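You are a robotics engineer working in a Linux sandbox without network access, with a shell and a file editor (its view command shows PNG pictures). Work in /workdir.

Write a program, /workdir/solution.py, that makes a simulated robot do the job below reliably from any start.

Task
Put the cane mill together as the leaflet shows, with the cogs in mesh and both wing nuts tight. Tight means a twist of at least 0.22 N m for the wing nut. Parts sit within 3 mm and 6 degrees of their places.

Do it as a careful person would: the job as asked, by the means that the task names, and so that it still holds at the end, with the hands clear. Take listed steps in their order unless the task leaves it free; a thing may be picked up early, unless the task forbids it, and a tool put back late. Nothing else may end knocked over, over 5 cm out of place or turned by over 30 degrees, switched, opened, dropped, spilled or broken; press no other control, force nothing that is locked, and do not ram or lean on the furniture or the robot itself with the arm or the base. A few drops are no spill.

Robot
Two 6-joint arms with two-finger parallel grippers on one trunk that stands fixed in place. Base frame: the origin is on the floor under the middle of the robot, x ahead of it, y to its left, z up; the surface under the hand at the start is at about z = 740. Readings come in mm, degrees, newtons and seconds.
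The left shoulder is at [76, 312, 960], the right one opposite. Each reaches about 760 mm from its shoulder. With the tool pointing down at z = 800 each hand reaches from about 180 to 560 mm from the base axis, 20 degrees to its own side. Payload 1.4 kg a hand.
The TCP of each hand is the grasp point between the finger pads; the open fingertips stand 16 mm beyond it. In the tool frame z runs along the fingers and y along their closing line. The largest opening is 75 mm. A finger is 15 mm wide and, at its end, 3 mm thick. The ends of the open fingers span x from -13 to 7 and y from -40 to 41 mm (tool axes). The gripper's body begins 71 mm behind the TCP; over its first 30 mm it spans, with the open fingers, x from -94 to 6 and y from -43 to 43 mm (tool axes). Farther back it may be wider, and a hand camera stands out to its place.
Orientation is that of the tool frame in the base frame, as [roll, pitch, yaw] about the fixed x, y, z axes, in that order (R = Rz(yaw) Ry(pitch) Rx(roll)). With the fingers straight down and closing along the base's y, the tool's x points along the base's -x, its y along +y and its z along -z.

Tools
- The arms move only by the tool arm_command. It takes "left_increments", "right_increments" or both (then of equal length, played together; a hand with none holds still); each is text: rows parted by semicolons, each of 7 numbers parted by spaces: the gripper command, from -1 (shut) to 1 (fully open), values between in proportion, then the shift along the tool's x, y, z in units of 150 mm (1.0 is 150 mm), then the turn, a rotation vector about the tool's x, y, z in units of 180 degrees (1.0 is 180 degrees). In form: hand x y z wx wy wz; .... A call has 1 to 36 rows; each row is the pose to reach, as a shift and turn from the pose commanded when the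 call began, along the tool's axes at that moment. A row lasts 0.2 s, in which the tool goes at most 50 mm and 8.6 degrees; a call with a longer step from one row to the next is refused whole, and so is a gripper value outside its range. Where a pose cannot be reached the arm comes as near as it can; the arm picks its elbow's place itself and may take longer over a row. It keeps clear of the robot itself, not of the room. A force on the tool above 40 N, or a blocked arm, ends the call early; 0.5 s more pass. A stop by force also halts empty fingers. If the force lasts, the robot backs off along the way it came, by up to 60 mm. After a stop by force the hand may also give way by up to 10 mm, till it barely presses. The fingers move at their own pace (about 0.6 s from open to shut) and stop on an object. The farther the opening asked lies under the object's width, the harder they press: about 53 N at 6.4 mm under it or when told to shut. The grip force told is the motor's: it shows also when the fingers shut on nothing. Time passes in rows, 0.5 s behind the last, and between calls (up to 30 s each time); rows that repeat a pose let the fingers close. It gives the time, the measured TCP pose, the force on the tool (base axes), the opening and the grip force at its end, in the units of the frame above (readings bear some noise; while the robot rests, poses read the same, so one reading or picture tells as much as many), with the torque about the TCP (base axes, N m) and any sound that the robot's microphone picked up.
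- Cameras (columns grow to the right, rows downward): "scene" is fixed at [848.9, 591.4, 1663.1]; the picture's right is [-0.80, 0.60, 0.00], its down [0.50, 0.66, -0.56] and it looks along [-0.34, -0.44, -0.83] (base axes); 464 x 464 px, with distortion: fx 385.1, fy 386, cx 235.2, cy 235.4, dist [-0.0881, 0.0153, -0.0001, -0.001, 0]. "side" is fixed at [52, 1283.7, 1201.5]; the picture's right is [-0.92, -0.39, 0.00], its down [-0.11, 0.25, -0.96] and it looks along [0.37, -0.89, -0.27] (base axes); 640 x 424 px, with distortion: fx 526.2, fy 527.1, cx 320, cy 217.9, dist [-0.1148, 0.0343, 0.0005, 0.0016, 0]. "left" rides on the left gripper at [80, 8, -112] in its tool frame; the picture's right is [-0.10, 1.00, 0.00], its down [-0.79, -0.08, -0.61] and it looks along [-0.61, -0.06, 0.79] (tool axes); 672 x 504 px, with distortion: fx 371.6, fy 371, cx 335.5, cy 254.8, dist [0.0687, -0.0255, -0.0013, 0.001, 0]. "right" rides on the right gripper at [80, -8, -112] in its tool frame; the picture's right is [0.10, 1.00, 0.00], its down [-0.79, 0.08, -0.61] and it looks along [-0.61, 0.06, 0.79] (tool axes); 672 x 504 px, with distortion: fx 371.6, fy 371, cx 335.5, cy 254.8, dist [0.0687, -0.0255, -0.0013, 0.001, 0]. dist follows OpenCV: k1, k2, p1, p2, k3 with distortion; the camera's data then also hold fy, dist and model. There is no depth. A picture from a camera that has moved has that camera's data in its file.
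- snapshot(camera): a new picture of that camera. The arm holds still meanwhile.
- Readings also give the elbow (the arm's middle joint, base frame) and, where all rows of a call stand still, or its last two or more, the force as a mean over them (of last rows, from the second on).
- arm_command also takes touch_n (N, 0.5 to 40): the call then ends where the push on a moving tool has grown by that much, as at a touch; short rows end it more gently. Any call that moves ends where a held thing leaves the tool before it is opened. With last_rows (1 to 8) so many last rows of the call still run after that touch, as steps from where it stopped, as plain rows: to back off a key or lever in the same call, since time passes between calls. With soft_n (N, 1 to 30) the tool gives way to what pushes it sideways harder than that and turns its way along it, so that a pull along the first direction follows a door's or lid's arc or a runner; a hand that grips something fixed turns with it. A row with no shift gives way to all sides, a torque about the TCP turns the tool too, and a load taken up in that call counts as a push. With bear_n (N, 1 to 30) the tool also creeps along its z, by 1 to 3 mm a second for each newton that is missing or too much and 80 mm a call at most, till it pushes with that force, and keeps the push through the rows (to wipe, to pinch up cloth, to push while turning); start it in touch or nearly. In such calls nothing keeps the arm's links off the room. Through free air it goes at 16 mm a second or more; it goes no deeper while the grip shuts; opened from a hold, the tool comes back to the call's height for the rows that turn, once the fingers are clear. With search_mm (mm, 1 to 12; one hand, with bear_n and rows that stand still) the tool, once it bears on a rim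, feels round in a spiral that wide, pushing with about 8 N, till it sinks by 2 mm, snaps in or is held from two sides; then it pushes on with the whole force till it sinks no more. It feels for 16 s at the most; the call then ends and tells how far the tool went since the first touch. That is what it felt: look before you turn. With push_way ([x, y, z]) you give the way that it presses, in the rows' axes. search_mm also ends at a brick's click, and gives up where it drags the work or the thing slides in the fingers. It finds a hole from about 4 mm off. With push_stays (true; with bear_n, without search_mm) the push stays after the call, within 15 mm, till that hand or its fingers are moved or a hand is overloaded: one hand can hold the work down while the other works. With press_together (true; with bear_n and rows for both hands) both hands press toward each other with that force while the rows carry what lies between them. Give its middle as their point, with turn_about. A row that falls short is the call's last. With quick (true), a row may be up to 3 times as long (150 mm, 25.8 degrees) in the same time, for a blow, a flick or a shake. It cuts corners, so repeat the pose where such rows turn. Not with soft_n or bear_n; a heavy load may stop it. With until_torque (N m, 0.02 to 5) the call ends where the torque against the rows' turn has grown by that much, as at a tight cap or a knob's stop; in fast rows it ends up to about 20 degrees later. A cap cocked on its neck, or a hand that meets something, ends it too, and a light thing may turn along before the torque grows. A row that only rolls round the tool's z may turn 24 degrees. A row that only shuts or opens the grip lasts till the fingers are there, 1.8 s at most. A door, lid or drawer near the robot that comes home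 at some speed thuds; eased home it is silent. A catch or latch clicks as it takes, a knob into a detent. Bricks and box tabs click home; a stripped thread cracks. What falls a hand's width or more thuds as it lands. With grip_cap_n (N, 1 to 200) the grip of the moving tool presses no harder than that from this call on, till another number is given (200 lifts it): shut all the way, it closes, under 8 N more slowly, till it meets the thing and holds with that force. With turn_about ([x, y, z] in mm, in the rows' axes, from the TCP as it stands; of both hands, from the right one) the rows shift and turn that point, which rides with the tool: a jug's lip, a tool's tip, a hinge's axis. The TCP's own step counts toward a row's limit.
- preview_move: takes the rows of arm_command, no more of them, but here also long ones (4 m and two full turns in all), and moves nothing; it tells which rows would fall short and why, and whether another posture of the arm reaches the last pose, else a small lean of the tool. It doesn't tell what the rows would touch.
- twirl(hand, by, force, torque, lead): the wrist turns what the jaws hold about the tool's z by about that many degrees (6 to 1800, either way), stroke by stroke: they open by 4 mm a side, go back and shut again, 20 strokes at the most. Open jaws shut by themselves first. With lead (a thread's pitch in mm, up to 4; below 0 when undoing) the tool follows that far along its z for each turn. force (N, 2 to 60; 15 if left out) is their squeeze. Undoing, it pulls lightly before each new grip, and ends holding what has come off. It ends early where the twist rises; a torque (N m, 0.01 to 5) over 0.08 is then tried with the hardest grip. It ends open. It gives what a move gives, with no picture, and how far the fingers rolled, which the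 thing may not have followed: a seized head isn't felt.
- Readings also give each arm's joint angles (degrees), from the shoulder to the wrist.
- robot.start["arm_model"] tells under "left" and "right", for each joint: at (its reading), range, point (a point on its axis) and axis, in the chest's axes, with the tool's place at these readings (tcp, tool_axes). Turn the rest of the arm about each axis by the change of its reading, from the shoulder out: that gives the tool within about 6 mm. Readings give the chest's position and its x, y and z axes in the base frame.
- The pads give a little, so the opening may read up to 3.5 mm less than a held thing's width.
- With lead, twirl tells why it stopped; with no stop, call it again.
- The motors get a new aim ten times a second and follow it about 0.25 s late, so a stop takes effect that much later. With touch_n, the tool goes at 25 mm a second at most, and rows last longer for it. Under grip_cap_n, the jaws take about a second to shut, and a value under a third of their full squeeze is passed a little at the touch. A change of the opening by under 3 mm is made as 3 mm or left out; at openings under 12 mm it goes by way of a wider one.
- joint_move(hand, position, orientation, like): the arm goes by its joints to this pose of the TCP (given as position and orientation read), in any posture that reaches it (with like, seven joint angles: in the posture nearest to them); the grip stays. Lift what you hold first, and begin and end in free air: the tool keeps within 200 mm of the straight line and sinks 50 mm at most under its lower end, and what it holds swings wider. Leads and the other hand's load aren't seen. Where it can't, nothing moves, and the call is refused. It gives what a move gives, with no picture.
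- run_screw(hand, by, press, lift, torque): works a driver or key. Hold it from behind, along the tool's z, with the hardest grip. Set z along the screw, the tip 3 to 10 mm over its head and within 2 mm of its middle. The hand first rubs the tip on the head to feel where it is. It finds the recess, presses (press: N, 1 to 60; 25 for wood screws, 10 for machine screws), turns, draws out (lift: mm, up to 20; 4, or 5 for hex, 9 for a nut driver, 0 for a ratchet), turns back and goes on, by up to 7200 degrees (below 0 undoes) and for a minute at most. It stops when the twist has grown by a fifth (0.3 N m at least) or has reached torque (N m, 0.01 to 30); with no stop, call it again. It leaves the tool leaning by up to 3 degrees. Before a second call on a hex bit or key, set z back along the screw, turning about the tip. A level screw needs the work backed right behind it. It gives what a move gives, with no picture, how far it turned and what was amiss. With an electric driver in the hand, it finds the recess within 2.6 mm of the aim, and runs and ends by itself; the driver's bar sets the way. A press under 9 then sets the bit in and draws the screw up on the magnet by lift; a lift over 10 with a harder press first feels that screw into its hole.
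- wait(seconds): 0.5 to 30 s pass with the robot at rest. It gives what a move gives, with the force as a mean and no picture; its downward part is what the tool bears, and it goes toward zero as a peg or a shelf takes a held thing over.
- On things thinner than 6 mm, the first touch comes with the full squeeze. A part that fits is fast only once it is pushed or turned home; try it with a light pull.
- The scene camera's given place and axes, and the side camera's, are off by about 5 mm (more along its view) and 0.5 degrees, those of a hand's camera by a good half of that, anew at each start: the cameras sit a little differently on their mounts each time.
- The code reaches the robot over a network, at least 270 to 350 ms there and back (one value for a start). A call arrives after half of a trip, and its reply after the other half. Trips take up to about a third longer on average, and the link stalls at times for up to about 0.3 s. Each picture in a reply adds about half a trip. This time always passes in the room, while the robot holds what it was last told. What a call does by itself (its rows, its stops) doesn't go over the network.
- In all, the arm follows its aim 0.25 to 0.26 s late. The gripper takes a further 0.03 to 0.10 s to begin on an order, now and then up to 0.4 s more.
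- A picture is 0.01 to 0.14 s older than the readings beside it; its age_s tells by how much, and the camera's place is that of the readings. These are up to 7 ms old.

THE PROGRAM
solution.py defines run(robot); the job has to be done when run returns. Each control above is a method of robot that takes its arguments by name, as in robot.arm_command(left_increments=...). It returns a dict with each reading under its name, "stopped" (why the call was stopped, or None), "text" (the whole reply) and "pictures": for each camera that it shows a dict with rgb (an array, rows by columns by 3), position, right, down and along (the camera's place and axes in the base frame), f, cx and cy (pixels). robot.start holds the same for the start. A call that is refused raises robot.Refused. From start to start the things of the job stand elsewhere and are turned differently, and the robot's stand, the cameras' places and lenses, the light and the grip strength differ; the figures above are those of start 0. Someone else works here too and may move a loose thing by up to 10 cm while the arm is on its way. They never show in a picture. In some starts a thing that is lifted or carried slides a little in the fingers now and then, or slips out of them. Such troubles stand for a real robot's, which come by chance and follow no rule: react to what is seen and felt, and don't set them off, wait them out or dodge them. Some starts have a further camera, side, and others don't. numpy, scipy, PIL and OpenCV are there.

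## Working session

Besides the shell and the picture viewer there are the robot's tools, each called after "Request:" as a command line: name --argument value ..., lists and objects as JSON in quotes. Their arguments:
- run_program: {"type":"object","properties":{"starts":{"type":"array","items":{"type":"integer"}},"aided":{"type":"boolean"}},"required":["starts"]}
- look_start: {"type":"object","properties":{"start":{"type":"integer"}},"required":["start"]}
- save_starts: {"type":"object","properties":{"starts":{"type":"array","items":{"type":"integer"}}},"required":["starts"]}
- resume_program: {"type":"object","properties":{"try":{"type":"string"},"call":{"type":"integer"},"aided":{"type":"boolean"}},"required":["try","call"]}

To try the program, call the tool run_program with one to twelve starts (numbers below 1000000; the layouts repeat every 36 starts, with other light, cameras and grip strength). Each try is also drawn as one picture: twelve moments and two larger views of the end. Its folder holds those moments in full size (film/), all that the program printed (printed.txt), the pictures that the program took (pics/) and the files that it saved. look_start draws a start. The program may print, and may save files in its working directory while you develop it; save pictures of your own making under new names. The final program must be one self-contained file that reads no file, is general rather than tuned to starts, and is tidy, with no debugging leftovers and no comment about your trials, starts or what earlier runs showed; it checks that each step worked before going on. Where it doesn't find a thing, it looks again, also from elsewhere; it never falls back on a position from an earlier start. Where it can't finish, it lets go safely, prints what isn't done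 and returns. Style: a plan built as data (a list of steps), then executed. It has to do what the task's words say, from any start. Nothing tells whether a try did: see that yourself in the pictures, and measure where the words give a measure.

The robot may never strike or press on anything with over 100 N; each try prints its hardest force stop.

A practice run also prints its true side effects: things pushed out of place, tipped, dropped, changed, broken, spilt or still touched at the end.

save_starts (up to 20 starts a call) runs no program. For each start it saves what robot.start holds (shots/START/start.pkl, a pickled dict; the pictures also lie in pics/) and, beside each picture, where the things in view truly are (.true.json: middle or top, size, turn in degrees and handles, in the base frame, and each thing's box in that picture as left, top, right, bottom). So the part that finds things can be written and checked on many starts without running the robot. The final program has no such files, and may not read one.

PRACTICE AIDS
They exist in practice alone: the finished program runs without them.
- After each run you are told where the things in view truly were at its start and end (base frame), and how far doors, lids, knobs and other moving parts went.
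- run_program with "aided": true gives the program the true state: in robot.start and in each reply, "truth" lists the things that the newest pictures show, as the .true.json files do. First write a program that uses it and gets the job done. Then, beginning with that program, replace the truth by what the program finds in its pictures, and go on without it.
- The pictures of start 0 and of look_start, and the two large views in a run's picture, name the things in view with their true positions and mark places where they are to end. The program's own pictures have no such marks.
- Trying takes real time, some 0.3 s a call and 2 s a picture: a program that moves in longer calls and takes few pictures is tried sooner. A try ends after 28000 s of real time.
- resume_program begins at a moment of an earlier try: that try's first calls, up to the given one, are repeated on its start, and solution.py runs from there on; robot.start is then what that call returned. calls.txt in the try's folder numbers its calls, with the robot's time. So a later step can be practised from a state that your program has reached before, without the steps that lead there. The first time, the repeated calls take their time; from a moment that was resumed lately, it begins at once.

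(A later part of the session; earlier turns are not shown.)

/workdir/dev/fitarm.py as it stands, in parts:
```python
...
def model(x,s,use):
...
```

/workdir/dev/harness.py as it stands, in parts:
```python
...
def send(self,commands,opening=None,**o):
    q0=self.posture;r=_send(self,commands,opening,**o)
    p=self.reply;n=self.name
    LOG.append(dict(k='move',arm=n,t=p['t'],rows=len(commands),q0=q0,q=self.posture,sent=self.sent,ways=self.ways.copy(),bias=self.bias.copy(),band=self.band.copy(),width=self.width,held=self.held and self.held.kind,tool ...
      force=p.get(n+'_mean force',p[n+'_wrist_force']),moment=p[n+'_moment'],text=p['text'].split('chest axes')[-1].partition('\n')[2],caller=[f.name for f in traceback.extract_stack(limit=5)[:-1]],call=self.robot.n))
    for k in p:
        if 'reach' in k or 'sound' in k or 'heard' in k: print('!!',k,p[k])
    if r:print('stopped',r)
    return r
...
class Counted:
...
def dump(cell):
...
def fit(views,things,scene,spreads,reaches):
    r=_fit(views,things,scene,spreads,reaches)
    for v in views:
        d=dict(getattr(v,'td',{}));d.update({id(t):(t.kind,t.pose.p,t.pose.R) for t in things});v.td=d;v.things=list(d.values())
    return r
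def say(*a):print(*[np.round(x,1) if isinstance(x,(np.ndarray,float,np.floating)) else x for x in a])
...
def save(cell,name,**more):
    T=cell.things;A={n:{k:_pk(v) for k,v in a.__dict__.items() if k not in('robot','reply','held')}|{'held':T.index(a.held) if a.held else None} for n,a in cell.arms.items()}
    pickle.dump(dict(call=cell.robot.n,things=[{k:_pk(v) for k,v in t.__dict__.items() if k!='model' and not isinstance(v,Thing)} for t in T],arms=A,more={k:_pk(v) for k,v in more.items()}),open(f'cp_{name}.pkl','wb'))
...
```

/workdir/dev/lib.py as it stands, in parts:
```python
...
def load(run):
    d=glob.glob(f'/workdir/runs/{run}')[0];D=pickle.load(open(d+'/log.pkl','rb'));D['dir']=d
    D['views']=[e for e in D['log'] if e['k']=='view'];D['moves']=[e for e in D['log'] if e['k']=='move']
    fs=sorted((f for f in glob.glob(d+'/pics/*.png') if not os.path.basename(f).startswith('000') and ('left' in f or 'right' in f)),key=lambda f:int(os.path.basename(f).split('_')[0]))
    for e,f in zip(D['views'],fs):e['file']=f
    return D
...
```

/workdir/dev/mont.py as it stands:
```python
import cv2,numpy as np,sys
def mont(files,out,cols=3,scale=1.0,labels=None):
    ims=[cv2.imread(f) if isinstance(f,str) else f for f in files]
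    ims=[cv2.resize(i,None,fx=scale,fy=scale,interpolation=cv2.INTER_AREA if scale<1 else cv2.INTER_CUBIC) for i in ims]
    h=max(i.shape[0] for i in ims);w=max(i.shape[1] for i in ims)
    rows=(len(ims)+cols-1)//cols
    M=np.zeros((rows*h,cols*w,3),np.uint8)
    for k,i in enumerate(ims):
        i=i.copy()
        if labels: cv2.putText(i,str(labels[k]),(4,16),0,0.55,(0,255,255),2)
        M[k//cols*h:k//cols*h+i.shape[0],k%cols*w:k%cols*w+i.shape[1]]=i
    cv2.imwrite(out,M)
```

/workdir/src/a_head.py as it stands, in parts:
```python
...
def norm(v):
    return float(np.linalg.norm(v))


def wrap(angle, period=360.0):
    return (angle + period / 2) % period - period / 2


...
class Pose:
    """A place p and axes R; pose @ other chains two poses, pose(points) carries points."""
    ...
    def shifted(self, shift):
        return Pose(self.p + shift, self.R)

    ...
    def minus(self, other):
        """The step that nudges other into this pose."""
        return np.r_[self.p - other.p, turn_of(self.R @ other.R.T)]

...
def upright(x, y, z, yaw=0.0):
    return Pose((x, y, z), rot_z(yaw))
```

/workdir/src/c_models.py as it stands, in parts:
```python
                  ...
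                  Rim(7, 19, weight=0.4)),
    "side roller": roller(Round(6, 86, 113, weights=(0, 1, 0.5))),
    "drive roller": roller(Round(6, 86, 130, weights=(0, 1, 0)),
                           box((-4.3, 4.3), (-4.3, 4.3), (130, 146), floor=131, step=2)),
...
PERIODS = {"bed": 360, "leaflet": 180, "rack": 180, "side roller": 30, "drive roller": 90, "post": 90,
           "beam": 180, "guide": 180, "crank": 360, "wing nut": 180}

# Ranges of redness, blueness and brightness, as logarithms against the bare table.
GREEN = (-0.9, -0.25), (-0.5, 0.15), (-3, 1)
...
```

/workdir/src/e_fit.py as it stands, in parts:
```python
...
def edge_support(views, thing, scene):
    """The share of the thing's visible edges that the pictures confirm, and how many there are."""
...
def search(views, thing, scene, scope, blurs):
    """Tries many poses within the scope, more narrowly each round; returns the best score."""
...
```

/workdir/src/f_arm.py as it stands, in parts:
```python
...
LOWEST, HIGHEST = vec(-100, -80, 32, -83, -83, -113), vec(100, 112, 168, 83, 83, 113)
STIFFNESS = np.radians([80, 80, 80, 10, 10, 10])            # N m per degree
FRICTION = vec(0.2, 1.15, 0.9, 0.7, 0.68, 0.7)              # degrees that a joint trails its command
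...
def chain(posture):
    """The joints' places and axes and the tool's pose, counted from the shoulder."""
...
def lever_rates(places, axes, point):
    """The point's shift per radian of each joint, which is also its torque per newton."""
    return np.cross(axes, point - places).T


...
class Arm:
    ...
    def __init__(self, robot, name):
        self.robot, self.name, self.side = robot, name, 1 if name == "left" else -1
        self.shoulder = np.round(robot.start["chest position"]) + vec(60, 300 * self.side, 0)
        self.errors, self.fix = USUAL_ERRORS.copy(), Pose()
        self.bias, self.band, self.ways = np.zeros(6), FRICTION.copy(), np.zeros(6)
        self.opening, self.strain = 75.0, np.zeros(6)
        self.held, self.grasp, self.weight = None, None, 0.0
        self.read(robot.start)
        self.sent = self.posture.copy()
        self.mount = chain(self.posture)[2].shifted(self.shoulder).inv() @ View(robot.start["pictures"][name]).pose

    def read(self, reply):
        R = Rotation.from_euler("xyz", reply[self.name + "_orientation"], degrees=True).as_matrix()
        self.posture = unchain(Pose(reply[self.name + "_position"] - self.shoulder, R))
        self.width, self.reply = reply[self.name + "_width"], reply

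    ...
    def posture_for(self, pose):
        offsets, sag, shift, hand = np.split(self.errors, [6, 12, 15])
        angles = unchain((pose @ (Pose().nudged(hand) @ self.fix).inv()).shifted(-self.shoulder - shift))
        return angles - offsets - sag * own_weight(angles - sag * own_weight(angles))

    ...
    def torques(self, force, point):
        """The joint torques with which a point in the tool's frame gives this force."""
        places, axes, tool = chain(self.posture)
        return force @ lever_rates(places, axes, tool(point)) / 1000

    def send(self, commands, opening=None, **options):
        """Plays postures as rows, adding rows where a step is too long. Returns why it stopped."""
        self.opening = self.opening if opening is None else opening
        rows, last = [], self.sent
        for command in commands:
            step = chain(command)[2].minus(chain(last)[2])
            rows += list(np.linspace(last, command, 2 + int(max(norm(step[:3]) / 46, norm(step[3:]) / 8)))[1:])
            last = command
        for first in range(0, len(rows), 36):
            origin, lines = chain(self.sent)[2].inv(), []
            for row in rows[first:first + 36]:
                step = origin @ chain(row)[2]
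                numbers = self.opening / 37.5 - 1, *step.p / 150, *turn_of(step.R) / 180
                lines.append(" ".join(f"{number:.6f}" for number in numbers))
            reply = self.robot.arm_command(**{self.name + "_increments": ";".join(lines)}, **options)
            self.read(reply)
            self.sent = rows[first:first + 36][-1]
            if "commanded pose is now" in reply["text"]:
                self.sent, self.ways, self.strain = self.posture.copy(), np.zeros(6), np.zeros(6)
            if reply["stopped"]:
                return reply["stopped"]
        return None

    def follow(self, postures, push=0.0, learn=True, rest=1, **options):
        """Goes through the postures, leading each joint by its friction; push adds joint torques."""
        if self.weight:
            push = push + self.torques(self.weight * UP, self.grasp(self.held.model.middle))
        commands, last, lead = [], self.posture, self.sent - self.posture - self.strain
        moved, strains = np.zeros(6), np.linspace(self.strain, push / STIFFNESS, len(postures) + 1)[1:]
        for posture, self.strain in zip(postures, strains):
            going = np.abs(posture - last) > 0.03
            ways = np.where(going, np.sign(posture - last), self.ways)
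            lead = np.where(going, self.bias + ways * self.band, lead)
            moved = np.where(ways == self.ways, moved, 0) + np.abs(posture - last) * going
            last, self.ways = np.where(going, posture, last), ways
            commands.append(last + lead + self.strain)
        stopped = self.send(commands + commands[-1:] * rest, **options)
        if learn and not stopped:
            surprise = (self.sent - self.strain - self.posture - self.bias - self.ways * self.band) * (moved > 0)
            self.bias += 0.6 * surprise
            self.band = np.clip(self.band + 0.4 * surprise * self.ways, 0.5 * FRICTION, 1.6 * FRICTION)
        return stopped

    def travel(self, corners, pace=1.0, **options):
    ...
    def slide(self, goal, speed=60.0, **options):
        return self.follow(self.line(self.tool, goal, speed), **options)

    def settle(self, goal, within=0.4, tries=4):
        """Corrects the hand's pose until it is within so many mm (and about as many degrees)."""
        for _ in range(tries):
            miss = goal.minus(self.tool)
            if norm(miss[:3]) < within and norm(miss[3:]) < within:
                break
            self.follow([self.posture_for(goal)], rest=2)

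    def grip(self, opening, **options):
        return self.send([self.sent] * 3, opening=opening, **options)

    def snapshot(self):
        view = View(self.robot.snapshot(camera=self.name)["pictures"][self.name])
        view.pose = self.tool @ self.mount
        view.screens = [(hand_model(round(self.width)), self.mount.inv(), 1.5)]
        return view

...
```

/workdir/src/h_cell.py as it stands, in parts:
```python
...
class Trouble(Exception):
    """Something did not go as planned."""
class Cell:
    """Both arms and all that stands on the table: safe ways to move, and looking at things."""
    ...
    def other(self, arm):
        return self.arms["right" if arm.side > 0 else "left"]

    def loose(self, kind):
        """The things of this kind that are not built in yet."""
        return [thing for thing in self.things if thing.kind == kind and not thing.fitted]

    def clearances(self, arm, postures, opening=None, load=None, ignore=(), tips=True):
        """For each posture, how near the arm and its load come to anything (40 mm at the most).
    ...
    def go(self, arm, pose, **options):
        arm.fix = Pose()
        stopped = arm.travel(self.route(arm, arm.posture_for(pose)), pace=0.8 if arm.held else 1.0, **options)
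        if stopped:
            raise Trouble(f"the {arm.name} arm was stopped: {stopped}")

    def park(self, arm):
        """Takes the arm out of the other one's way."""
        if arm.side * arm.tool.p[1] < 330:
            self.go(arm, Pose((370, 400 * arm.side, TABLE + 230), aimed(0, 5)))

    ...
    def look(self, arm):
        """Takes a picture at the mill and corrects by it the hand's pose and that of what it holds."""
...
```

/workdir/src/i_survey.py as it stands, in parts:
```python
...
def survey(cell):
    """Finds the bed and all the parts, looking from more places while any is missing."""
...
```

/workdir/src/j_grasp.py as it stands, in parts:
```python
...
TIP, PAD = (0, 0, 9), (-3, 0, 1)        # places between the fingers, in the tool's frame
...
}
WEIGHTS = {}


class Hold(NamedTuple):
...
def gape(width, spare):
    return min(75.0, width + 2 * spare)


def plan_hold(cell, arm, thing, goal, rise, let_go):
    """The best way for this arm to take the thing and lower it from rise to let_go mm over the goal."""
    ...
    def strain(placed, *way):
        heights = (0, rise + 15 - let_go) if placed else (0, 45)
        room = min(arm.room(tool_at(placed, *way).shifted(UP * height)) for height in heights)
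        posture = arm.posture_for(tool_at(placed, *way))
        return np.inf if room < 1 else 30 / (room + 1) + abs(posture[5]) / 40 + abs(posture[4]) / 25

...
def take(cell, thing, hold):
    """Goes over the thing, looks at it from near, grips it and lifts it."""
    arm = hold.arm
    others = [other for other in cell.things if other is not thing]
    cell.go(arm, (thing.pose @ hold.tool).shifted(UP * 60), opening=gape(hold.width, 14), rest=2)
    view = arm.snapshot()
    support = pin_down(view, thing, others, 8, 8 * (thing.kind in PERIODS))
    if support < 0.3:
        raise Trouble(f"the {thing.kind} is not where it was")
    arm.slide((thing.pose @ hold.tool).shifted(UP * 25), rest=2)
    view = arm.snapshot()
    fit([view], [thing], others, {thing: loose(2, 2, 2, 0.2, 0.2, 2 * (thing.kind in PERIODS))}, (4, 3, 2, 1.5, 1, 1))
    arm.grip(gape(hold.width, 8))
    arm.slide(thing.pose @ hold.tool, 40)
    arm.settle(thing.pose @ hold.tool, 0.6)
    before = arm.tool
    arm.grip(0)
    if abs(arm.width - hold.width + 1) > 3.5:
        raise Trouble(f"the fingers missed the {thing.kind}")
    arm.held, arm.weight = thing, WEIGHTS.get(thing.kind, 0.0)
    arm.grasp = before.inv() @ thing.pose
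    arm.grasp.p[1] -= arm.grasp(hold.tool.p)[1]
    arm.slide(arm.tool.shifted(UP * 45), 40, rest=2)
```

```bash
cd /workdir; grep -h -i -B1 -A2 'left the tool' runs/013_start24/printed.txt | cut -c1-400; grep -n 'left the tool' -r runs/*/calls.txt | head -3; python - <<'EOF'
import re
p='/workdir/src/f_arm.py';s=open(p).read()
s=s.replace('''        self.sent = self.posture.copy()
        self.mount''','''        self.sent, self.in_step = self.posture.copy(), True
        self.mount''')
s=s.replace('''            if "commanded pose is now" in reply["text"]:
                self.sent, self.ways, self.strain = self.posture.copy(), np.zeros(6), np.zeros(6)
            if reply["stopped"]:
                return reply["stopped"]
        return None
''','''            if reply["stopped"] or "bear_n" in options or "out of reach" in reply["text"]:
                self.sent, self.ways, self.strain = self.posture.copy(), np.zeros(6), np.zeros(6)
                self.in_step = "is now the measured one" in reply["text"]
                return reply["stopped"]
        return None

    def get_in_step(self):
        """In free air, gives the arm a known command again if a call has left it with an unknown one."""
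        if not self.in_step:
            self.sent, self.ways = self.posture + self.bias + self.strain, np.zeros(6)
            pose = chain(self.sent)[2].shifted(self.shoulder)
            self.read(self.robot.joint_move(
                hand=self.name, position=list(pose.p), like=self.reply[self.name + "_joint angles"],
                orientation=list(Rotation.from_matrix(pose.R).as_euler("xyz", degrees=True))))
            self.in_step = True
''')
s=s.replace('''        if learn and not stopped:
            surprise = (self.sent - self.strain - self.posture - self.bias - self.ways * self.band) * (moved > 0)
            self.bias += 0.6 * surprise
            self.band = np.clip(self.band + 0.4 * surprise * self.ways, 0.5 * FRICTION, 1.6 * FRICTION)
        return stopped
''','''        if learn:
            self.learn(moved > 0.3)
        return stopped

    def learn(self, moved):
        """Takes note of how far the joints that have just moved trail their commands."""
        if self.in_step:
            surprise = (self.sent - self.strain - self.posture - self.bias - self.ways * self.band) * moved
            self.bias = np.clip(self.bias + 0.5 * surprise, -1.3 * FRICTION, 1.3 * FRICTION)
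            self.band = np.clip(self.band + 0.3 * surprise * self.ways, 0.5 * FRICTION, 1.6 * FRICTION)
''')
a=s.index('    def settle(');b=s.index('    def grip(')
s=s[:a]+'''    def shortfall(self, point, goal, spin=None):
        """The turns of the shoulder and the wrist that take a point in the tool's frame to the goal.

        With spin, they also turn the tool by so many degrees about the vertical.
        """
        places, axes, tool = chain(self.posture + self.errors[:6])
        rates = np.vstack([np.radians(lever_rates(places, axes, tool(point))), axes[:, 2]])
        joints, turns = [1, 3, 4] + [5] * (spin is not None), np.zeros(6)
        miss = np.r_[goal - self.tool(point), spin or 0.0]
        turns[joints] = np.linalg.solve(rates[:len(joints), joints], miss[:len(joints)])
        return turns, miss - rates[:, 1] * miss[2] / rates[2, 1]

    def aim(self, point, goal, within, yaw=None, yaw_within=1.0):
        """Turns the wrist alone until the shoulder alone would lower the point onto the goal.

        The other joints stay stuck, and each try ends with a run in the same direction, so that
        the lead that friction asks for is the same as in the try before.
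        """
        ways = None
        for _ in range(4):
            turns, miss = self.shortfall(point, goal, None if yaw is None else wrap(yaw - self.tool.yaw))
            if norm(miss[:2]) < within and abs(miss[3]) < yaw_within:
                break
            moving = np.abs(turns) > vec(np.inf, np.inf, np.inf, 0.12 * within, 0.15 * within, 0.4 * yaw_within)
            ways = np.where(turns < 0, -1.0, 1.0) if ways is None else ways
            middle = self.posture + self.bias + self.strain
            last = np.where(moving, middle + turns + ways * self.band, (self.sent + middle) / 2)
            first = last - moving * ways * np.where(turns * ways > 0.5, np.abs(turns), 0.7)
            back = [first - 2 * moving * ways * self.band * (turns * ways <= 0.5)] * 3
            self.send(back * int(norm(back[0] - first) > 0) + [first, (first + last) / 2] + [last] * 3)
            self.ways = np.where(moving, ways, self.ways)
            self.learn(moving)
        return norm(miss[:2])

    def sink(self, point, goal, speed=12.0, learn=True):
        """Lowers the point to the goal's height by the shoulder alone."""
        angle = self.shortfall(point, goal)[0][1]
        first, self.ways[1] = self.sent.copy(), np.sign(angle)
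        first[1] = self.posture[1] + self.bias[1] + self.strain[1] + self.ways[1] * self.band[1]
        rows = 2 + int(abs(goal[2] - self.tool(point)[2]) / (0.2 * speed))
        self.send([first + share * angle * SHOULDER for share in np.linspace(0, 1, rows)])
        self.learn(SHOULDER * learn)

    def press(self, point, force):
        """Pushes so much harder (newtons, in the base's axes) with a point in the tool's frame."""
        more = self.torques(force, point) / STIFFNESS
        self.strain = self.strain + more
        return self.send([self.sent + share * more for share in (0.25, 0.5, 0.75, 1, 1)])

    def slacken(self, opening=None):
        """Takes all force out of the command, so that no joint moves when the fingers let go."""
        self.ways, self.strain = np.zeros(6), np.zeros(6)
        return self.send([self.posture + self.bias] * 3, opening=opening)

'''+s[b:]
s=s.replace('''PLAY = ''','''SHOULDER = vec(0, 1, 0, 0, 0, 0)
PLAY = ''')
open(p,'w').write(s)

p='/workdir/src/j_grasp.py';s=open(p).read()
a=s.index('    arm.slide((thing.pose @ hold.tool).shifted(UP * 25), rest=2)');b=s.index('    before = arm.tool')
s=s[:a]+'''    arm.slide((thing.pose @ hold.tool).shifted(UP * 25), opening=gape(hold.width, 8), rest=2)
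    view = arm.snapshot()
    fit([view], [thing], others, {thing: loose(2, 2, 2, 0.2, 0.2, 2 * (thing.kind in PERIODS))}, (4, 3, 2, 1.5, 1, 1))
    goal = thing.pose @ hold.tool
    arm.slide(goal.shifted(UP * 10), 40, rest=2)
    arm.aim(TIP, goal(TIP), 1.5)
    for short in (2.0, 0.5, 0.0):
        if arm.tool(TIP)[2] - goal(TIP)[2] > 1.3:
            arm.sink(TIP, goal(TIP) + UP * short)
'''+s[b:]
open(p,'w').write(s)

p='/workdir/src/h_cell.py';s=open(p).read()
s=s.replace('''        arm.fix = Pose()
        stopped''','''        arm.get_in_step()
        arm.fix = Pose()
        stopped''')
open(p,'w').write(s)
EOF
sed -n 1,200p dev/fake.py | head -30
```

```text
!! heard thud
stopped stopped in row 9 (left hand): the held thing left the tool; the commanded pose is now the measured one
real 166 cpu 27 MB 334
Traceback (most recent call last):
--
    raise Trouble(f"the {arm.name} arm was stopped: {stopped}")
<run_path>.Trouble: the left arm was stopped: stopped in row 9 (left hand): the held thing left the tool; the commanded pose is now the measured one
"""a kinematic stand-in for the robot, for dry runs"""
from lib import *
class Fake:
    class Refused(Exception):pass
    def __init__(s,n):
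        s.start=pickle.load(open(f'/workdir/shots/{n}/start.pkl','rb'));s.r=dict(s.start);s.rows=0;s.calls=0
        s.cmd={h:Pose(s.r[h+'_position'],Rotation.from_euler('xyz',s.r[h+'_orientation'],degrees=True).as_matrix()) for h in('left','right')}
    def arm_command(s,**a):
        for h in s.cmd:
            if h+'_increments' in a:
                rows=np.array([r.split() for r in a[h+'_increments'].split(';')],float);s.rows+=len(rows);s.calls+=1
                P=[Pose(r[1:4]*150,turn(r[4:]*180)) for r in rows]
                for x,y in zip([Pose()]+P,P):
                    d=y.minus(x);assert norm(d[:3])<50 and norm(d[3:])<8.6
                s.cmd[h]=s.cmd[h]@P[-1];s.r[h+'_position']=list(s.cmd[h].p);s.r[h+'_orientation']=Rotation.from_matrix(s.cmd[h].R).as_euler('xyz',degrees=True);s.r[h+'_width']=(rows[-1,0]+1)*37.5
        s.r.update(stopped=None,text='');return dict(s.r)
    def snapshot(s,camera): return s.start
```

```bash
cd /workdir; python - <<'EOF'
p='/workdir/src/f_arm.py';s=open(p).read()
s=s.replace("self.sent, self.in_step = self.posture.copy(), True","self.sent = self.posture.copy()")
a=s.index('            if reply["stopped"] or "bear_n"');b=s.index('    def follow(')
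s=s[:a]+'''            if reply["stopped"] or "bear_n" in options or "out of reach" in reply["text"]:
                self.get_in_step("is now the measured one" in reply["text"])
                return reply["stopped"] or "it fell short"
        return None

    def get_in_step(self, known):
        """Starts afresh from the measured pose, after a call that has changed the command."""
        self.sent, self.ways, self.strain = self.posture.copy(), np.zeros(6), np.zeros(6)
        if not known:
            self.strain = self.bearing() / STIFFNESS
            self.sent = np.clip(self.posture + self.bias + self.strain, LOWEST, HIGHEST)
            pose = chain(self.sent)[2].shifted(self.shoulder)
            self.read(self.robot.joint_move(
                hand=self.name, position=list(pose.p), like=self.reply[self.name + "_joint angles"],
                orientation=list(Rotation.from_matrix(pose.R).as_euler("xyz", degrees=True))))

    def bearing(self):
        """The joint torques that carry the held thing."""
        if not self.held:
            return np.zeros(6)
        return self.torques(WEIGHTS.get(self.held.kind, 0.0) * UP, self.grasp(self.held.model.middle))

'''+s[b:]
s=s.replace('''        if self.weight:
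            push = push + self.torques(self.weight * UP, self.grasp(self.held.model.middle))
''','''        push = push + self.bearing()
''')
s=s.replace("self.held, self.grasp, self.weight = None, None, 0.0","self.held, self.grasp = None, None")
s=s.replace('''        if learn:
            self.learn(moved > 0.3)''','''        if learn and not stopped:
            self.learn(moved > 0.3)''')
s=s.replace('''        if self.in_step:
            surprise = (self.sent - self.strain - self.posture - self.bias - self.ways * self.band) * moved
            self.bias = np.clip(self.bias + 0.5 * surprise, -1.3 * FRICTION, 1.3 * FRICTION)
            self.band = np.clip(self.band + 0.3 * surprise * self.ways, 0.5 * FRICTION, 1.6 * FRICTION)
''','''        surprise = (self.sent - self.strain - self.posture - self.bias - self.ways * self.band) * moved
        self.bias = np.clip(self.bias + 0.5 * surprise, -1.3 * FRICTION, 1.3 * FRICTION)
        self.band = np.clip(self.band + 0.3 * surprise * self.ways, 0.5 * FRICTION, 1.6 * FRICTION)
''')
s=s.replace('''        self.ways, self.strain = np.zeros(6), np.zeros(6)
        return self.send([self.posture + self.bias] * 3, opening=opening)''','''        self.ways, self.strain = np.zeros(6), self.bearing() / STIFFNESS
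        return self.send([self.posture + self.bias + self.strain] * 3, opening=opening)''')
open(p,'w').write(s)
p='/workdir/src/h_cell.py';s=open(p).read()
s=s.replace("        arm.get_in_step()\n","")
open(p,'w').write(s)
p='/workdir/src/j_grasp.py';s=open(p).read()
s=s.replace("WEIGHTS = {}\n","").replace("arm.held, arm.weight = thing, WEIGHTS.get(thing.kind, 0.0)","arm.held = thing")
open(p,'w').write(s)
p='/workdir/src/c_models.py';s=open(p).read()
s=s.replace("# Ranges of redness","WEIGHTS = {}\n\n# Ranges of redness")
open(p,'w').write(s)
EOF
cat > src/k_put.py <<'EOF'
# ----------------------------------------------------------------------------- fitting a part

def lowest_hold(cell, arm, goal, entry):
    """How far over the goal the hand has to let go so that it touches nothing."""
    heights = np.arange(0, entry, 1.0)[:12]
    postures = [arm.posture_for(goal.shifted(UP * height) @ arm.grasp.inv()) for height in heights]
    return heights[np.argmax(np.r_[cell.clearances(arm, postures)[:-1] > 0, True])]


def feel_in(cell, arm, goal, entry):
    """From just over its place, lowers the held thing into it; tells whether it got to the bottom."""
    foot, tool, floor = arm.grasp.p, goal @ arm.grasp.inv(), lowest_hold(cell, arm, goal, entry)
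    yaw_within = YAW_PLAY.get(arm.held.kind)

    def height():
        return arm.tool(foot)[2] - goal.p[2]

    miss = arm.aim(foot, goal.p + UP * entry, 0.7, *([tool.yaw, yaw_within] if yaw_within else []))
    note("aimed", miss, floor, goal)
    arm.sink(foot, goal.p + UP * (entry - 2), learn=False)
    note("sunk", goal)
    arm.press(foot, -5 * UP)
    note("pressed", goal)
    for _ in range(3):
        if floor + 1 < height() < entry - 4.5:
            arm.slide(tool.shifted(UP * (floor - 2)), 45, push=arm.torques(-3 * UP, foot), learn=False)
            note("home", goal)
        if height() < floor + 1.5:
            return True
        before = height()
        arm.send([arm.sent] * 2, bear_n=4, search_mm=5, push_way=list(-arm.tool.R[2]))
        note("searched", goal)
        if height() > before - 3:
            break
    return False


def put(cell, arm, goal, entry):
    """Carries the held thing to the goal, fits it there and lets go."""
    thing = arm.held

    def over(height):
        return goal.shifted(UP * height) @ arm.grasp.inv()

    cell.go(arm, over(entry + 30), rest=2)
    cell.look(arm)
    for _ in range(4):
        arm.slide(over(entry + 10), 40, rest=2)
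        cell.look(arm)
        note("looked", goal)
        if feel_in(cell, arm, goal, entry):
            break
        arm.slide(over(entry + 22), 40, learn=False)
    else:
        raise Trouble(f"the {thing.kind} does not go into its place")
    spares = (10, 8, 6, 4)
    spare = next(s for s in spares if s == 4 or cell.clearances(arm, [arm.posture], gape(arm.width, s), tips=False)[0] > 3)
    arm.held, thing.pose, thing.fitted = None, goal, True
    arm.slacken(gape(arm.width, spare))
    top = thing.pose(thing.model.corners)[:, 2].max()
    arm.slide(arm.tool.shifted(UP * (top + 30 - arm.tool.p[2])), 50, rest=2)
    view = cell.look(arm)
    fit([view], [thing], cell.things, {thing: loose(1, 1, 3, 1, 1, 3 * (thing.kind in PERIODS))}, (5, 4, 3, 2, 1.5, 1, 1))
    note("left", thing.pose.minus(goal), edge_support([view], thing, cell.things))


YAW_PLAY = {"post": 2.0, "side roller": 3.0, "drive roller": 2.0, "guide": 0.5, "beam": 0.25, "crank": 1.0}
EOF
cat >> dev/harness.py <<'EOF'
_print=print
def print(*a):
    with open('notes.txt','a') as f:_print(*a,file=f)
CELL=[]
def note(what,*a):
    cell=CELL[0];B=cell.bed.pose.R;out=[]
    for x in a:
        if isinstance(x,Pose):
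            arm=[r for r in cell.arms.values() if r.held][0];d=(arm.tool@arm.grasp).minus(x);out+=[np.r_[d[:3]@B],np.r_[d[3:]@B],'F',np.array(arm.reply[arm.name+'_wrist_force'])]
        elif isinstance(x,tuple):out+=[round(float(y),2) for y in x]
        else:out.append(x)
    say('   ',cell.robot.n,round(max(r.reply['t'] for r in cell.arms.values())),what,*out)
_cinit=Cell.__init__
def cinit(self,robot):_cinit(self,robot);CELL[:]=[self]
Cell.__init__=cinit
_restore=restore
def restore(robot,path):
    c,M=_restore(robot,path);CELL[:]=[c];return c,M
def start_no():
    import re;m=re.search(r'start(\d+)',os.getcwd());return int(m.group(1)) if m else -1
EOF
python - <<'EOF'
p='/workdir/dev/harness.py';s=open(p).read()
s=s.replace("text=p['text'].split('chest axes')[-1].partition('\\n')[2]","text=[l for l in p['text'].split('\\n') if not l.startswith(('left_','right_','chest','t:','left joints','right joints'))]")
s=s.replace("    if r:print('stopped',r)","    if r:print('      stopped',r[:90],[v for k,v in p.items() if 'first touch' in k])")
open(p,'w').write(s)
EOF
cat > solution.py <<'EOF'
exec(open('/workdir/dev/lib.py').read());exec(open('/workdir/dev/harness.py').read())
def run(robot):
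    _print(os.getcwd(),sys.argv,[k for k in robot.start if not k.startswith(('left','right'))])
    s=[n for n in range(36) if np.allclose(pickle.load(open(f'/workdir/shots/{n}/start.pkl','rb'))['left_position'],robot.start['left_position'],atol=0.5)]
    _print(s)
EOF
```

```text
(no output)
```

Request:
run_program --starts '[4]'

```text
start 4: the program ran to its end; ended at 0 s after 0 calls; force stops 0; side effects: none; picture: runs/017_start4/film.png
truly, at the start (base frame, mm): brass bush middle [409.0, 351.0, 749.0], turned -99.0 degrees; brass bush middle [527.0, 360.0, 749.0], turned -101.0 degrees; brass bush middle [621.0, 356.0, 749.0], turned -74.0 degrees; brass bush middle [402.0, 412.0, 749.0], turned -64.0 degrees; brass bush middle [457.0, 397.0, 749.0], turned -107.0 degrees; brass bush middle [560.0, 429.0, 749.0], turned -62.0 degrees; long drive roller middle [549.0, 258.0, 819.0], turned -75.0 degrees; side roller middle [464.0, 235.0, 803.0], turned -75.0 degrees; side roller middle [634.0, 280.0, 803.0], turned -75.0 degrees; mill post middle [474.0, 482.0, 781.0], turned -95.0 degrees; mill post middle [570.0, 497.0, 781.0], turned -116.0 degrees; green top beam middle [531.0, -147.0, 749.0], turned 3.0 degrees; cane guide middle [702.0, -256.0, 771.0], turned -67.0 degrees; juice strainer middle [578.0, -287.0, 752.0], turned -64.0 degrees; red crank middle [550.0, -217.0, 761.0], turned 1.0 degrees; crank grip middle [428.0, -364.0, 763.0], turned -104.0 degrees
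truly, at the end (base frame, mm): brass bush middle [409.0, 351.0, 749.0], turned -99.0 degrees; brass bush middle [527.0, 360.0, 749.0], turned -101.0 degrees; brass bush middle [621.0, 356.0, 749.0], turned -74.0 degrees; brass bush middle [402.0, 412.0, 749.0], turned -64.0 degrees; brass bush middle [457.0, 397.0, 749.0], turned -107.0 degrees; brass bush middle [560.0, 429.0, 749.0], turned -62.0 degrees; long drive roller middle [549.0, 258.0, 819.0], turned -75.0 degrees; side roller middle [464.0, 235.0, 803.0], turned -75.0 degrees; side roller middle [634.0, 280.0, 803.0], turned -75.0 degrees; mill post middle [474.0, 482.0, 781.0], turned -95.0 degrees; mill post middle [570.0, 497.0, 781.0], turned -116.0 degrees; green top beam middle [531.0, -147.0, 749.0], turned 3.0 degrees; cane guide middle [702.0, -256.0, 771.0], turned -67.0 degrees; juice strainer middle [578.0, -287.0, 752.0], turned -64.0 degrees; red crank middle [550.0, -217.0, 761.0], turned 1.0 degrees; crank grip middle [428.0, -364.0, 763.0], turned -104.0 degrees
[4]
```

```bash
cd /workdir; cat > dev/x2.py <<'EOF'
GO={'strainer':('strainer',upright(*RECESS,-8),8,3),**{f'bush{i}':('bush',upright(x,0,-12),12,4) for i,x in enumerate(HOLES)},**{f'post{i}':('post',upright(x,0,0),114,0) for i,x in enumerate(RODS)},
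 'side0':('side roller',upright(-52,0,-9,15),15,0),'drive':('drive roller',upright(0,0,-9),15,0),'side2':('side roller',upright(52,0,-9,15),15,0),'guide':('guide',upright(26,-44,0),10,0),'beam':('beam',upright(0,0,82),32,0),
 **{f'top{i}':('bush',upright(x,0,88),49 if x==0 else 16,4) for i,x in enumerate(HOLES)},'crank':('crank',upright(0,0,121),16,0),'grip':('grip',upright(118,0,133),31,0)}
def do(cell,name):
    k,g,rise,lg=GO[name];goal=cell.bed.pose@g;best=None
    for t in sorted(cell.loose(k),key=lambda t:t.pose.p[0])[:3]:
        arm=cell.arms['left' if t.pose.p[1]>0 else 'right'];h=plan_hold(cell,arm,t,goal,rise,lg)
        if h and (not best or h.cost<best[1].cost):best=t,h
    t,h=best;cell.park(cell.other(h.arm));say(name,'cost',h.cost,'lean',(h.goal@h.tool).R[:,2]*10)
    take(cell,t,h);note('took',h.arm.width,np.array(h.arm.reply[h.arm.name+'_wrist_force']),h.arm.grasp.inv().p-h.tool.p);save(cell,name+'_held',goal=h.goal)
    put(cell,h.arm,h.goal,rise);save(cell,name)
EOF
cat > solution.py <<'EOF'
exec(open('/workdir/dev/lib.py').read());exec(open('/workdir/dev/harness.py').read());exec(open('/workdir/dev/x2.py').read())
def run(robot):
    cell=Cell(Counted(robot));s=start_no()
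    try:
        survey(cell);save(cell,'survey')
        for n in {4:'bush0 bush1 bush2 side0 drive side2',13:'bush1 drive bush0 side0 post1',30:'post0 post1 strainer guide',33:'strainer guide post0 post1',7:'guide strainer bush0 side0',24:'post1 bush2 side2 strainer'}[s].split():do(cell,n)
    except Exception: print(traceback.format_exc()[-600:])
    finally: dump(cell)
EOF
```

```text
(no output)
```

Request:
run_program --starts '[4,13,30,33,7,24]'

```text
start 4: the program ran to its end; ended at 519 s after 193 calls; force stops 0; side effects: yd mill roller2 is still touched; picture: runs/018_start4/film.png
truly, at the start (base frame, mm): brass bush middle [409.0, 351.0, 749.0], turned -99.0 degrees; brass bush middle [527.0, 360.0, 749.0], turned -101.0 degrees; brass bush middle [621.0, 356.0, 749.0], turned -74.0 degrees; brass bush middle [402.0, 412.0, 749.0], turned -64.0 degrees; brass bush middle [457.0, 397.0, 749.0], turned -107.0 degrees; brass bush middle [560.0, 429.0, 749.0], turned -62.0 degrees; long drive roller middle [549.0, 258.0, 819.0], turned -75.0 degrees; side roller middle [464.0, 235.0, 803.0], turned -75.0 degrees; side roller middle [634.0, 280.0, 803.0], turned -75.0 degrees; mill post middle [474.0, 482.0, 781.0], turned -95.0 degrees; mill post middle [570.0, 497.0, 781.0], turned -116.0 degrees; green top beam middle [531.0, -147.0, 749.0], turned 3.0 degrees; cane guide middle [702.0, -256.0, 771.0], turned -67.0 degrees; juice strainer middle [578.0, -287.0, 752.0], turned -64.0 degrees; red crank middle [550.0, -217.0, 761.0], turned 1.0 degrees; crank grip middle [428.0, -364.0, 763.0], turned -104.0 degrees
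truly, at the end (base frame, mm): brass bush middle [535.0, 210.0, 754.0], turned 93.0 degrees; brass bush middle [520.0, -12.0, 773.0], turned -124.0 degrees; brass bush middle [621.0, 356.0, 749.0], turned -74.0 degrees; brass bush middle [402.0, 412.0, 749.0], turned -64.0 degrees; brass bush middle [520.0, 41.0, 773.0], turned -146.0 degrees; brass bush middle [560.0, 429.0, 749.0], turned -62.0 degrees; long drive roller middle [520.0, 41.0, 840.0], turned -62.0 degrees; side roller middle [714.0, 175.0, 767.0], turned -157.0 degrees; side roller middle [619.0, 280.0, 821.0], turned -75.0 degrees; mill post middle [474.0, 482.0, 781.0], turned -95.0 degrees; mill post middle [570.0, 497.0, 781.0], turned -116.0 degrees; green top beam middle [531.0, -147.0, 749.0], turned 3.0 degrees; cane guide middle [702.0, -256.0, 771.0], turned -67.0 degrees; juice strainer middle [578.0, -287.0, 752.0], turned -64.0 degrees; red crank middle [550.0, -217.0, 761.0], turned 1.0 degrees; crank grip middle [428.0, -364.0, 763.0], turned -104.0 degrees

start 13: the program ran to its end; ended at 336 s after 117 calls; force stops 0; side effects: yd mill king is still touched; picture: runs/018_start13/film.png
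truly, at the start (base frame, mm): brass bush middle [376.0, 385.0, 749.0], turned -125.0 degrees; brass bush middle [565.0, 346.0, 749.0], turned -100.0 degrees; brass bush middle [658.0, 354.0, 749.0], turned -71.0 degrees; brass bush middle [435.0, 347.0, 749.0], turned -55.0 degrees; brass bush middle [470.0, 431.0, 749.0], turned -102.0 degrees; brass bush middle [504.0, 346.0, 749.0], turned -99.0 degrees; long drive roller middle [515.0, 240.0, 819.0], turned -112.0 degrees; side roller middle [434.0, 273.0, 803.0], turned -112.0 degrees; side roller middle [597.0, 207.0, 803.0], turned -112.0 degrees; mill post middle [401.0, 459.0, 781.0], turned -99.0 degrees; mill post middle [562.0, 465.0, 781.0], turned -93.0 degrees; green top beam middle [533.0, -151.0, 749.0], turned -5.0 degrees; cane guide middle [648.0, -287.0, 771.0], turned -109.0 degrees; juice strainer middle [509.0, -333.0, 752.0], turned -79.0 degrees; red crank middle [469.0, -262.0, 761.0], turned 6.0 degrees; crank grip middle [662.0, -395.0, 763.0], turned -69.0 degrees
truly, at the end (base frame, mm): brass bush middle [376.0, 385.0, 749.0], turned -125.0 degrees; brass bush middle [565.0, 346.0, 749.0], turned -100.0 degrees; brass bush middle [658.0, 354.0, 749.0], turned -71.0 degrees; brass bush middle [435.0, 347.0, 749.0], turned -55.0 degrees; brass bush middle [519.0, 40.0, 773.0], turned -159.0 degrees; brass bush middle [504.0, 346.0, 749.0], turned -99.0 degrees; long drive roller middle [514.0, 43.0, 873.0], turned -126.0 degrees; side roller middle [434.0, 273.0, 803.0], turned -112.0 degrees; side roller middle [597.0, 207.0, 803.0], turned -112.0 degrees; mill post middle [401.0, 459.0, 781.0], turned -99.0 degrees; mill post middle [562.0, 465.0, 781.0], turned -93.0 degrees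; green top beam middle [533.0, -151.0, 749.0], turned -5.0 degrees; cane guide middle [648.0, -287.0, 771.0], turned -109.0 degrees; juice strainer middle [509.0, -333.0, 752.0], turned -79.0 degrees; red crank middle [469.0, -262.0, 761.0], turned 6.0 degrees; crank grip middle [662.0, -395.0, 763.0], turned -69.0 degrees

start 30: the program ran to its end; ended at 186 s after 79 calls; force stops 0; side effects: none; picture: runs/018_start30/film.png
truly, at the start (base frame, mm): brass bush middle [497.0, 352.0, 749.0], turned -57.0 degrees; brass bush middle [578.0, 307.0, 749.0], turned -99.0 degrees; brass bush middle [552.0, 374.0, 749.0], turned -78.0 degrees; brass bush middle [410.0, 443.0, 749.0], turned -125.0 degrees; brass bush middle [625.0, 331.0, 749.0], turned -92.0 degrees; brass bush middle [673.0, 424.0, 749.0], turned -52.0 degrees; long drive roller middle [488.0, 235.0, 819.0], turned -90.0 degrees; side roller middle [400.0, 235.0, 803.0], turned -90.0 degrees; side roller middle [576.0, 235.0, 803.0], turned -90.0 degrees; mill post middle [524.0, 496.0, 781.0], turned -115.0 degrees; mill post middle [576.0, 426.0, 781.0], turned -90.0 degrees; green top beam middle [557.0, -154.0, 749.0], turned -7.0 degrees; cane guide middle [718.0, -244.0, 771.0], turned -80.0 degrees; juice strainer middle [498.0, -367.0, 752.0], turned -62.0 degrees; red crank middle [565.0, -266.0, 761.0], turned 1.0 degrees; crank grip middle [683.0, -368.0, 763.0], turned -57.0 degrees
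truly, at the end (base frame, mm): brass bush middle [497.0, 352.0, 749.0], turned -57.0 degrees; brass bush middle [578.0, 307.0, 749.0], turned -99.0 degrees; brass bush middle [552.0, 374.0, 749.0], turned -78.0 degrees; brass bush middle [410.0, 443.0, 749.0], turned -125.0 degrees; brass bush middle [625.0, 331.0, 749.0], turned -92.0 degrees; brass bush middle [673.0, 424.0, 749.0], turned -52.0 degrees; long drive roller middle [488.0, 235.0, 819.0], turned -90.0 degrees; side roller middle [400.0, 235.0, 803.0], turned -90.0 degrees; side roller middle [576.0, 235.0, 803.0], turned -90.0 degrees; mill post middle [520.0, -72.0, 815.0], turned 180.0 degrees; mill post middle [520.0, 153.0, 815.0], turned -90.0 degrees; green top beam middle [557.0, -154.0, 749.0], turned -7.0 degrees; cane guide middle [718.0, -244.0, 771.0], turned -80.0 degrees; juice strainer middle [498.0, -367.0, 752.0], turned -62.0 degrees; red crank middle [565.0, -266.0, 761.0], turned 1.0 degrees; crank grip middle [683.0, -368.0, 763.0], turned -57.0 degrees

start 33: the program ran to its end; ended at 377 s after 145 calls; force stops 0; side effects: none; picture: runs/018_start33/film.png
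truly, at the start (base frame, mm): brass bush middle [381.0, 360.0, 749.0], turned -115.0 degrees; brass bush middle [478.0, 365.0, 749.0], turned -66.0 degrees; brass bush middle [629.0, 372.0, 749.0], turned -102.0 degrees; brass bush middle [351.0, 434.0, 749.0], turned -58.0 degrees; brass bush middle [436.0, 442.0, 749.0], turned -121.0 degrees; brass bush middle [679.0, 414.0, 749.0], turned -90.0 degrees; long drive roller middle [485.0, 250.0, 819.0], turned -106.0 degrees; side roller middle [400.0, 274.0, 803.0], turned -106.0 degrees; side roller middle [570.0, 226.0, 803.0], turned -106.0 degrees; mill post middle [516.0, 527.0, 781.0], turned -119.0 degrees; mill post middle [509.0, 435.0, 781.0], turned -80.0 degrees; green top beam middle [513.0, -162.0, 749.0], turned -3.0 degrees; cane guide middle [618.0, -322.0, 771.0], turned -116.0 degrees; juice strainer middle [533.0, -335.0, 752.0], turned -121.0 degrees; red crank middle [558.0, -237.0, 761.0], turned -15.0 degrees; crank grip middle [474.0, -313.0, 763.0], turned -95.0 degrees
truly, at the end (base frame, mm): brass bush middle [381.0, 360.0, 749.0], turned -115.0 degrees; brass bush middle [478.0, 365.0, 749.0], turned -66.0 degrees; brass bush middle [629.0, 372.0, 749.0], turned -102.0 degrees; brass bush middle [351.0, 434.0, 749.0], turned -58.0 degrees; brass bush middle [436.0, 442.0, 749.0], turned -121.0 degrees; brass bush middle [679.0, 414.0, 749.0], turned -90.0 degrees; long drive roller middle [485.0, 250.0, 819.0], turned -106.0 degrees; side roller middle [400.0, 274.0, 803.0], turned -106.0 degrees; side roller middle [570.0, 226.0, 803.0], turned -106.0 degrees; mill post middle [520.0, -72.0, 815.0], turned 179.0 degrees; mill post middle [521.0, 153.0, 815.0], turned -90.0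 degrees; green top beam middle [513.0, -162.0, 749.0], turned -3.0 degrees; cane guide middle [476.0, 14.0, 805.0], turned -90.0 degrees; juice strainer middle [465.0, 86.0, 776.0], turned -69.0 degrees; red crank middle [558.0, -237.0, 761.0], turned -15.0 degrees; crank grip middle [474.0, -313.0, 763.0], turned -95.0 degrees

start 7: the program ran to its end; ended at 81 s after 36 calls; force stops 0; side effects: none; picture: runs/018_start7/film.png
truly, at the start (base frame, mm): brass bush middle [480.0, 359.0, 749.0], turned -98.0 degrees; brass bush middle [555.0, 370.0, 749.0], turned -102.0 degrees; brass bush middle [677.0, 340.0, 749.0], turned -60.0 degrees; brass bush middle [428.0, 438.0, 749.0], turned -88.0 degrees; brass bush middle [500.0, 437.0, 749.0], turned -91.0 degrees; brass bush middle [615.0, 402.0, 749.0], turned -94.0 degrees; long drive roller middle [507.0, 278.0, 819.0], turned -97.0 degrees; side roller middle [420.0, 289.0, 803.0], turned -97.0 degrees; side roller middle [594.0, 266.0, 803.0], turned -97.0 degrees; mill post middle [432.0, 386.0, 781.0], turned -94.0 degrees; mill post middle [585.0, 483.0, 781.0], turned -58.0 degrees; green top beam middle [504.0, -149.0, 749.0], turned -4.0 degrees; cane guide middle [676.0, -289.0, 771.0], turned -124.0 degrees; juice strainer middle [439.0, -371.0, 752.0], turned -91.0 degrees; red crank middle [521.0, -231.0, 761.0], turned 16.0 degrees; crank grip middle [517.0, -402.0, 763.0], turned -65.0 degrees
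truly, at the end (base frame, mm): brass bush middle [480.0, 359.0, 749.0], turned -98.0 degrees; brass bush middle [555.0, 370.0, 749.0], turned -102.0 degrees; brass bush middle [677.0, 340.0, 749.0], turned -60.0 degrees; brass bush middle [428.0, 438.0, 749.0], turned -88.0 degrees; brass bush middle [500.0, 437.0, 749.0], turned -91.0 degrees; brass bush middle [615.0, 402.0, 749.0], turned -94.0 degrees; long drive roller middle [507.0, 278.0, 819.0], turned -97.0 degrees; side roller middle [420.0, 289.0, 803.0], turned -97.0 degrees; side roller middle [594.0, 266.0, 803.0], turned -97.0 degrees; mill post middle [432.0, 386.0, 781.0], turned -94.0 degrees; mill post middle [585.0, 483.0, 781.0], turned -58.0 degrees; green top beam middle [504.0, -149.0, 749.0], turned -4.0 degrees; cane guide middle [676.0, -289.0, 771.0], turned -124.0 degrees; juice strainer middle [439.0, -371.0, 752.0], turned -91.0 degrees; red crank middle [521.0, -231.0, 761.0], turned 16.0 degrees; crank grip middle [517.0, -402.0, 763.0], turned -65.0 degrees

start 24: the program ran to its end; ended at 315 s after 95 calls; force stops 0; side effects: yd mill post1 is still touched; picture: runs/018_start24/film.png
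truly, at the start (base frame, mm): brass bush middle [472.0, 368.0, 749.0], turned -87.0 degrees; brass bush middle [675.0, 249.0, 749.0], turned -77.0 degrees; brass bush middle [619.0, 367.0, 749.0], turned -117.0 degrees; brass bush middle [374.0, 432.0, 749.0], turned -84.0 degrees; brass bush middle [498.0, 429.0, 749.0], turned -86.0 degrees; brass bush middle [534.0, 366.0, 749.0], turned -69.0 degrees; long drive roller middle [490.0, 268.0, 819.0], turned -78.0 degrees; side roller middle [404.0, 251.0, 803.0], turned -78.0 degrees; side roller middle [576.0, 286.0, 803.0], turned -78.0 degrees; mill post middle [485.0, 480.0, 781.0], turned -92.0 degrees; mill post middle [607.0, 488.0, 781.0], turned -115.0 degrees; green top beam middle [540.0, -159.0, 749.0], turned 10.0 degrees; cane guide middle [616.0, -351.0, 771.0], turned -83.0 degrees; juice strainer middle [521.0, -348.0, 752.0], turned -96.0 degrees; red crank middle [584.0, -258.0, 761.0], turned 13.0 degrees; crank grip middle [620.0, -419.0, 763.0], turned -97.0 degrees
truly, at the end (base frame, mm): brass bush middle [472.0, 368.0, 749.0], turned -87.0 degrees; brass bush middle [675.0, 249.0, 749.0], turned -77.0 degrees; brass bush middle [619.0, 367.0, 749.0], turned -117.0 degrees; brass bush middle [374.0, 432.0, 749.0], turned -84.0 degrees; brass bush middle [498.0, 429.0, 749.0], turned -86.0 degrees; brass bush middle [534.0, 366.0, 749.0], turned -69.0 degrees; long drive roller middle [490.0, 268.0, 819.0], turned -78.0 degrees; side roller middle [404.0, 251.0, 803.0], turned -78.0 degrees; side roller middle [576.0, 286.0, 803.0], turned -78.0 degrees; mill post middle [519.0, -72.0, 926.0], turned -91.0 degrees; mill post middle [607.0, 488.0, 781.0], turned -115.0 degrees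; green top beam middle [540.0, -159.0, 749.0], turned 10.0 degrees; cane guide middle [616.0, -351.0, 771.0], turned -83.0 degrees; juice strainer middle [521.0, -348.0, 752.0], turned -96.0 degrees; red crank middle [584.0, -258.0, 761.0], turned 13.0 degrees; crank grip middle [620.0, -419.0, 763.0], turned -97.0 degrees
```

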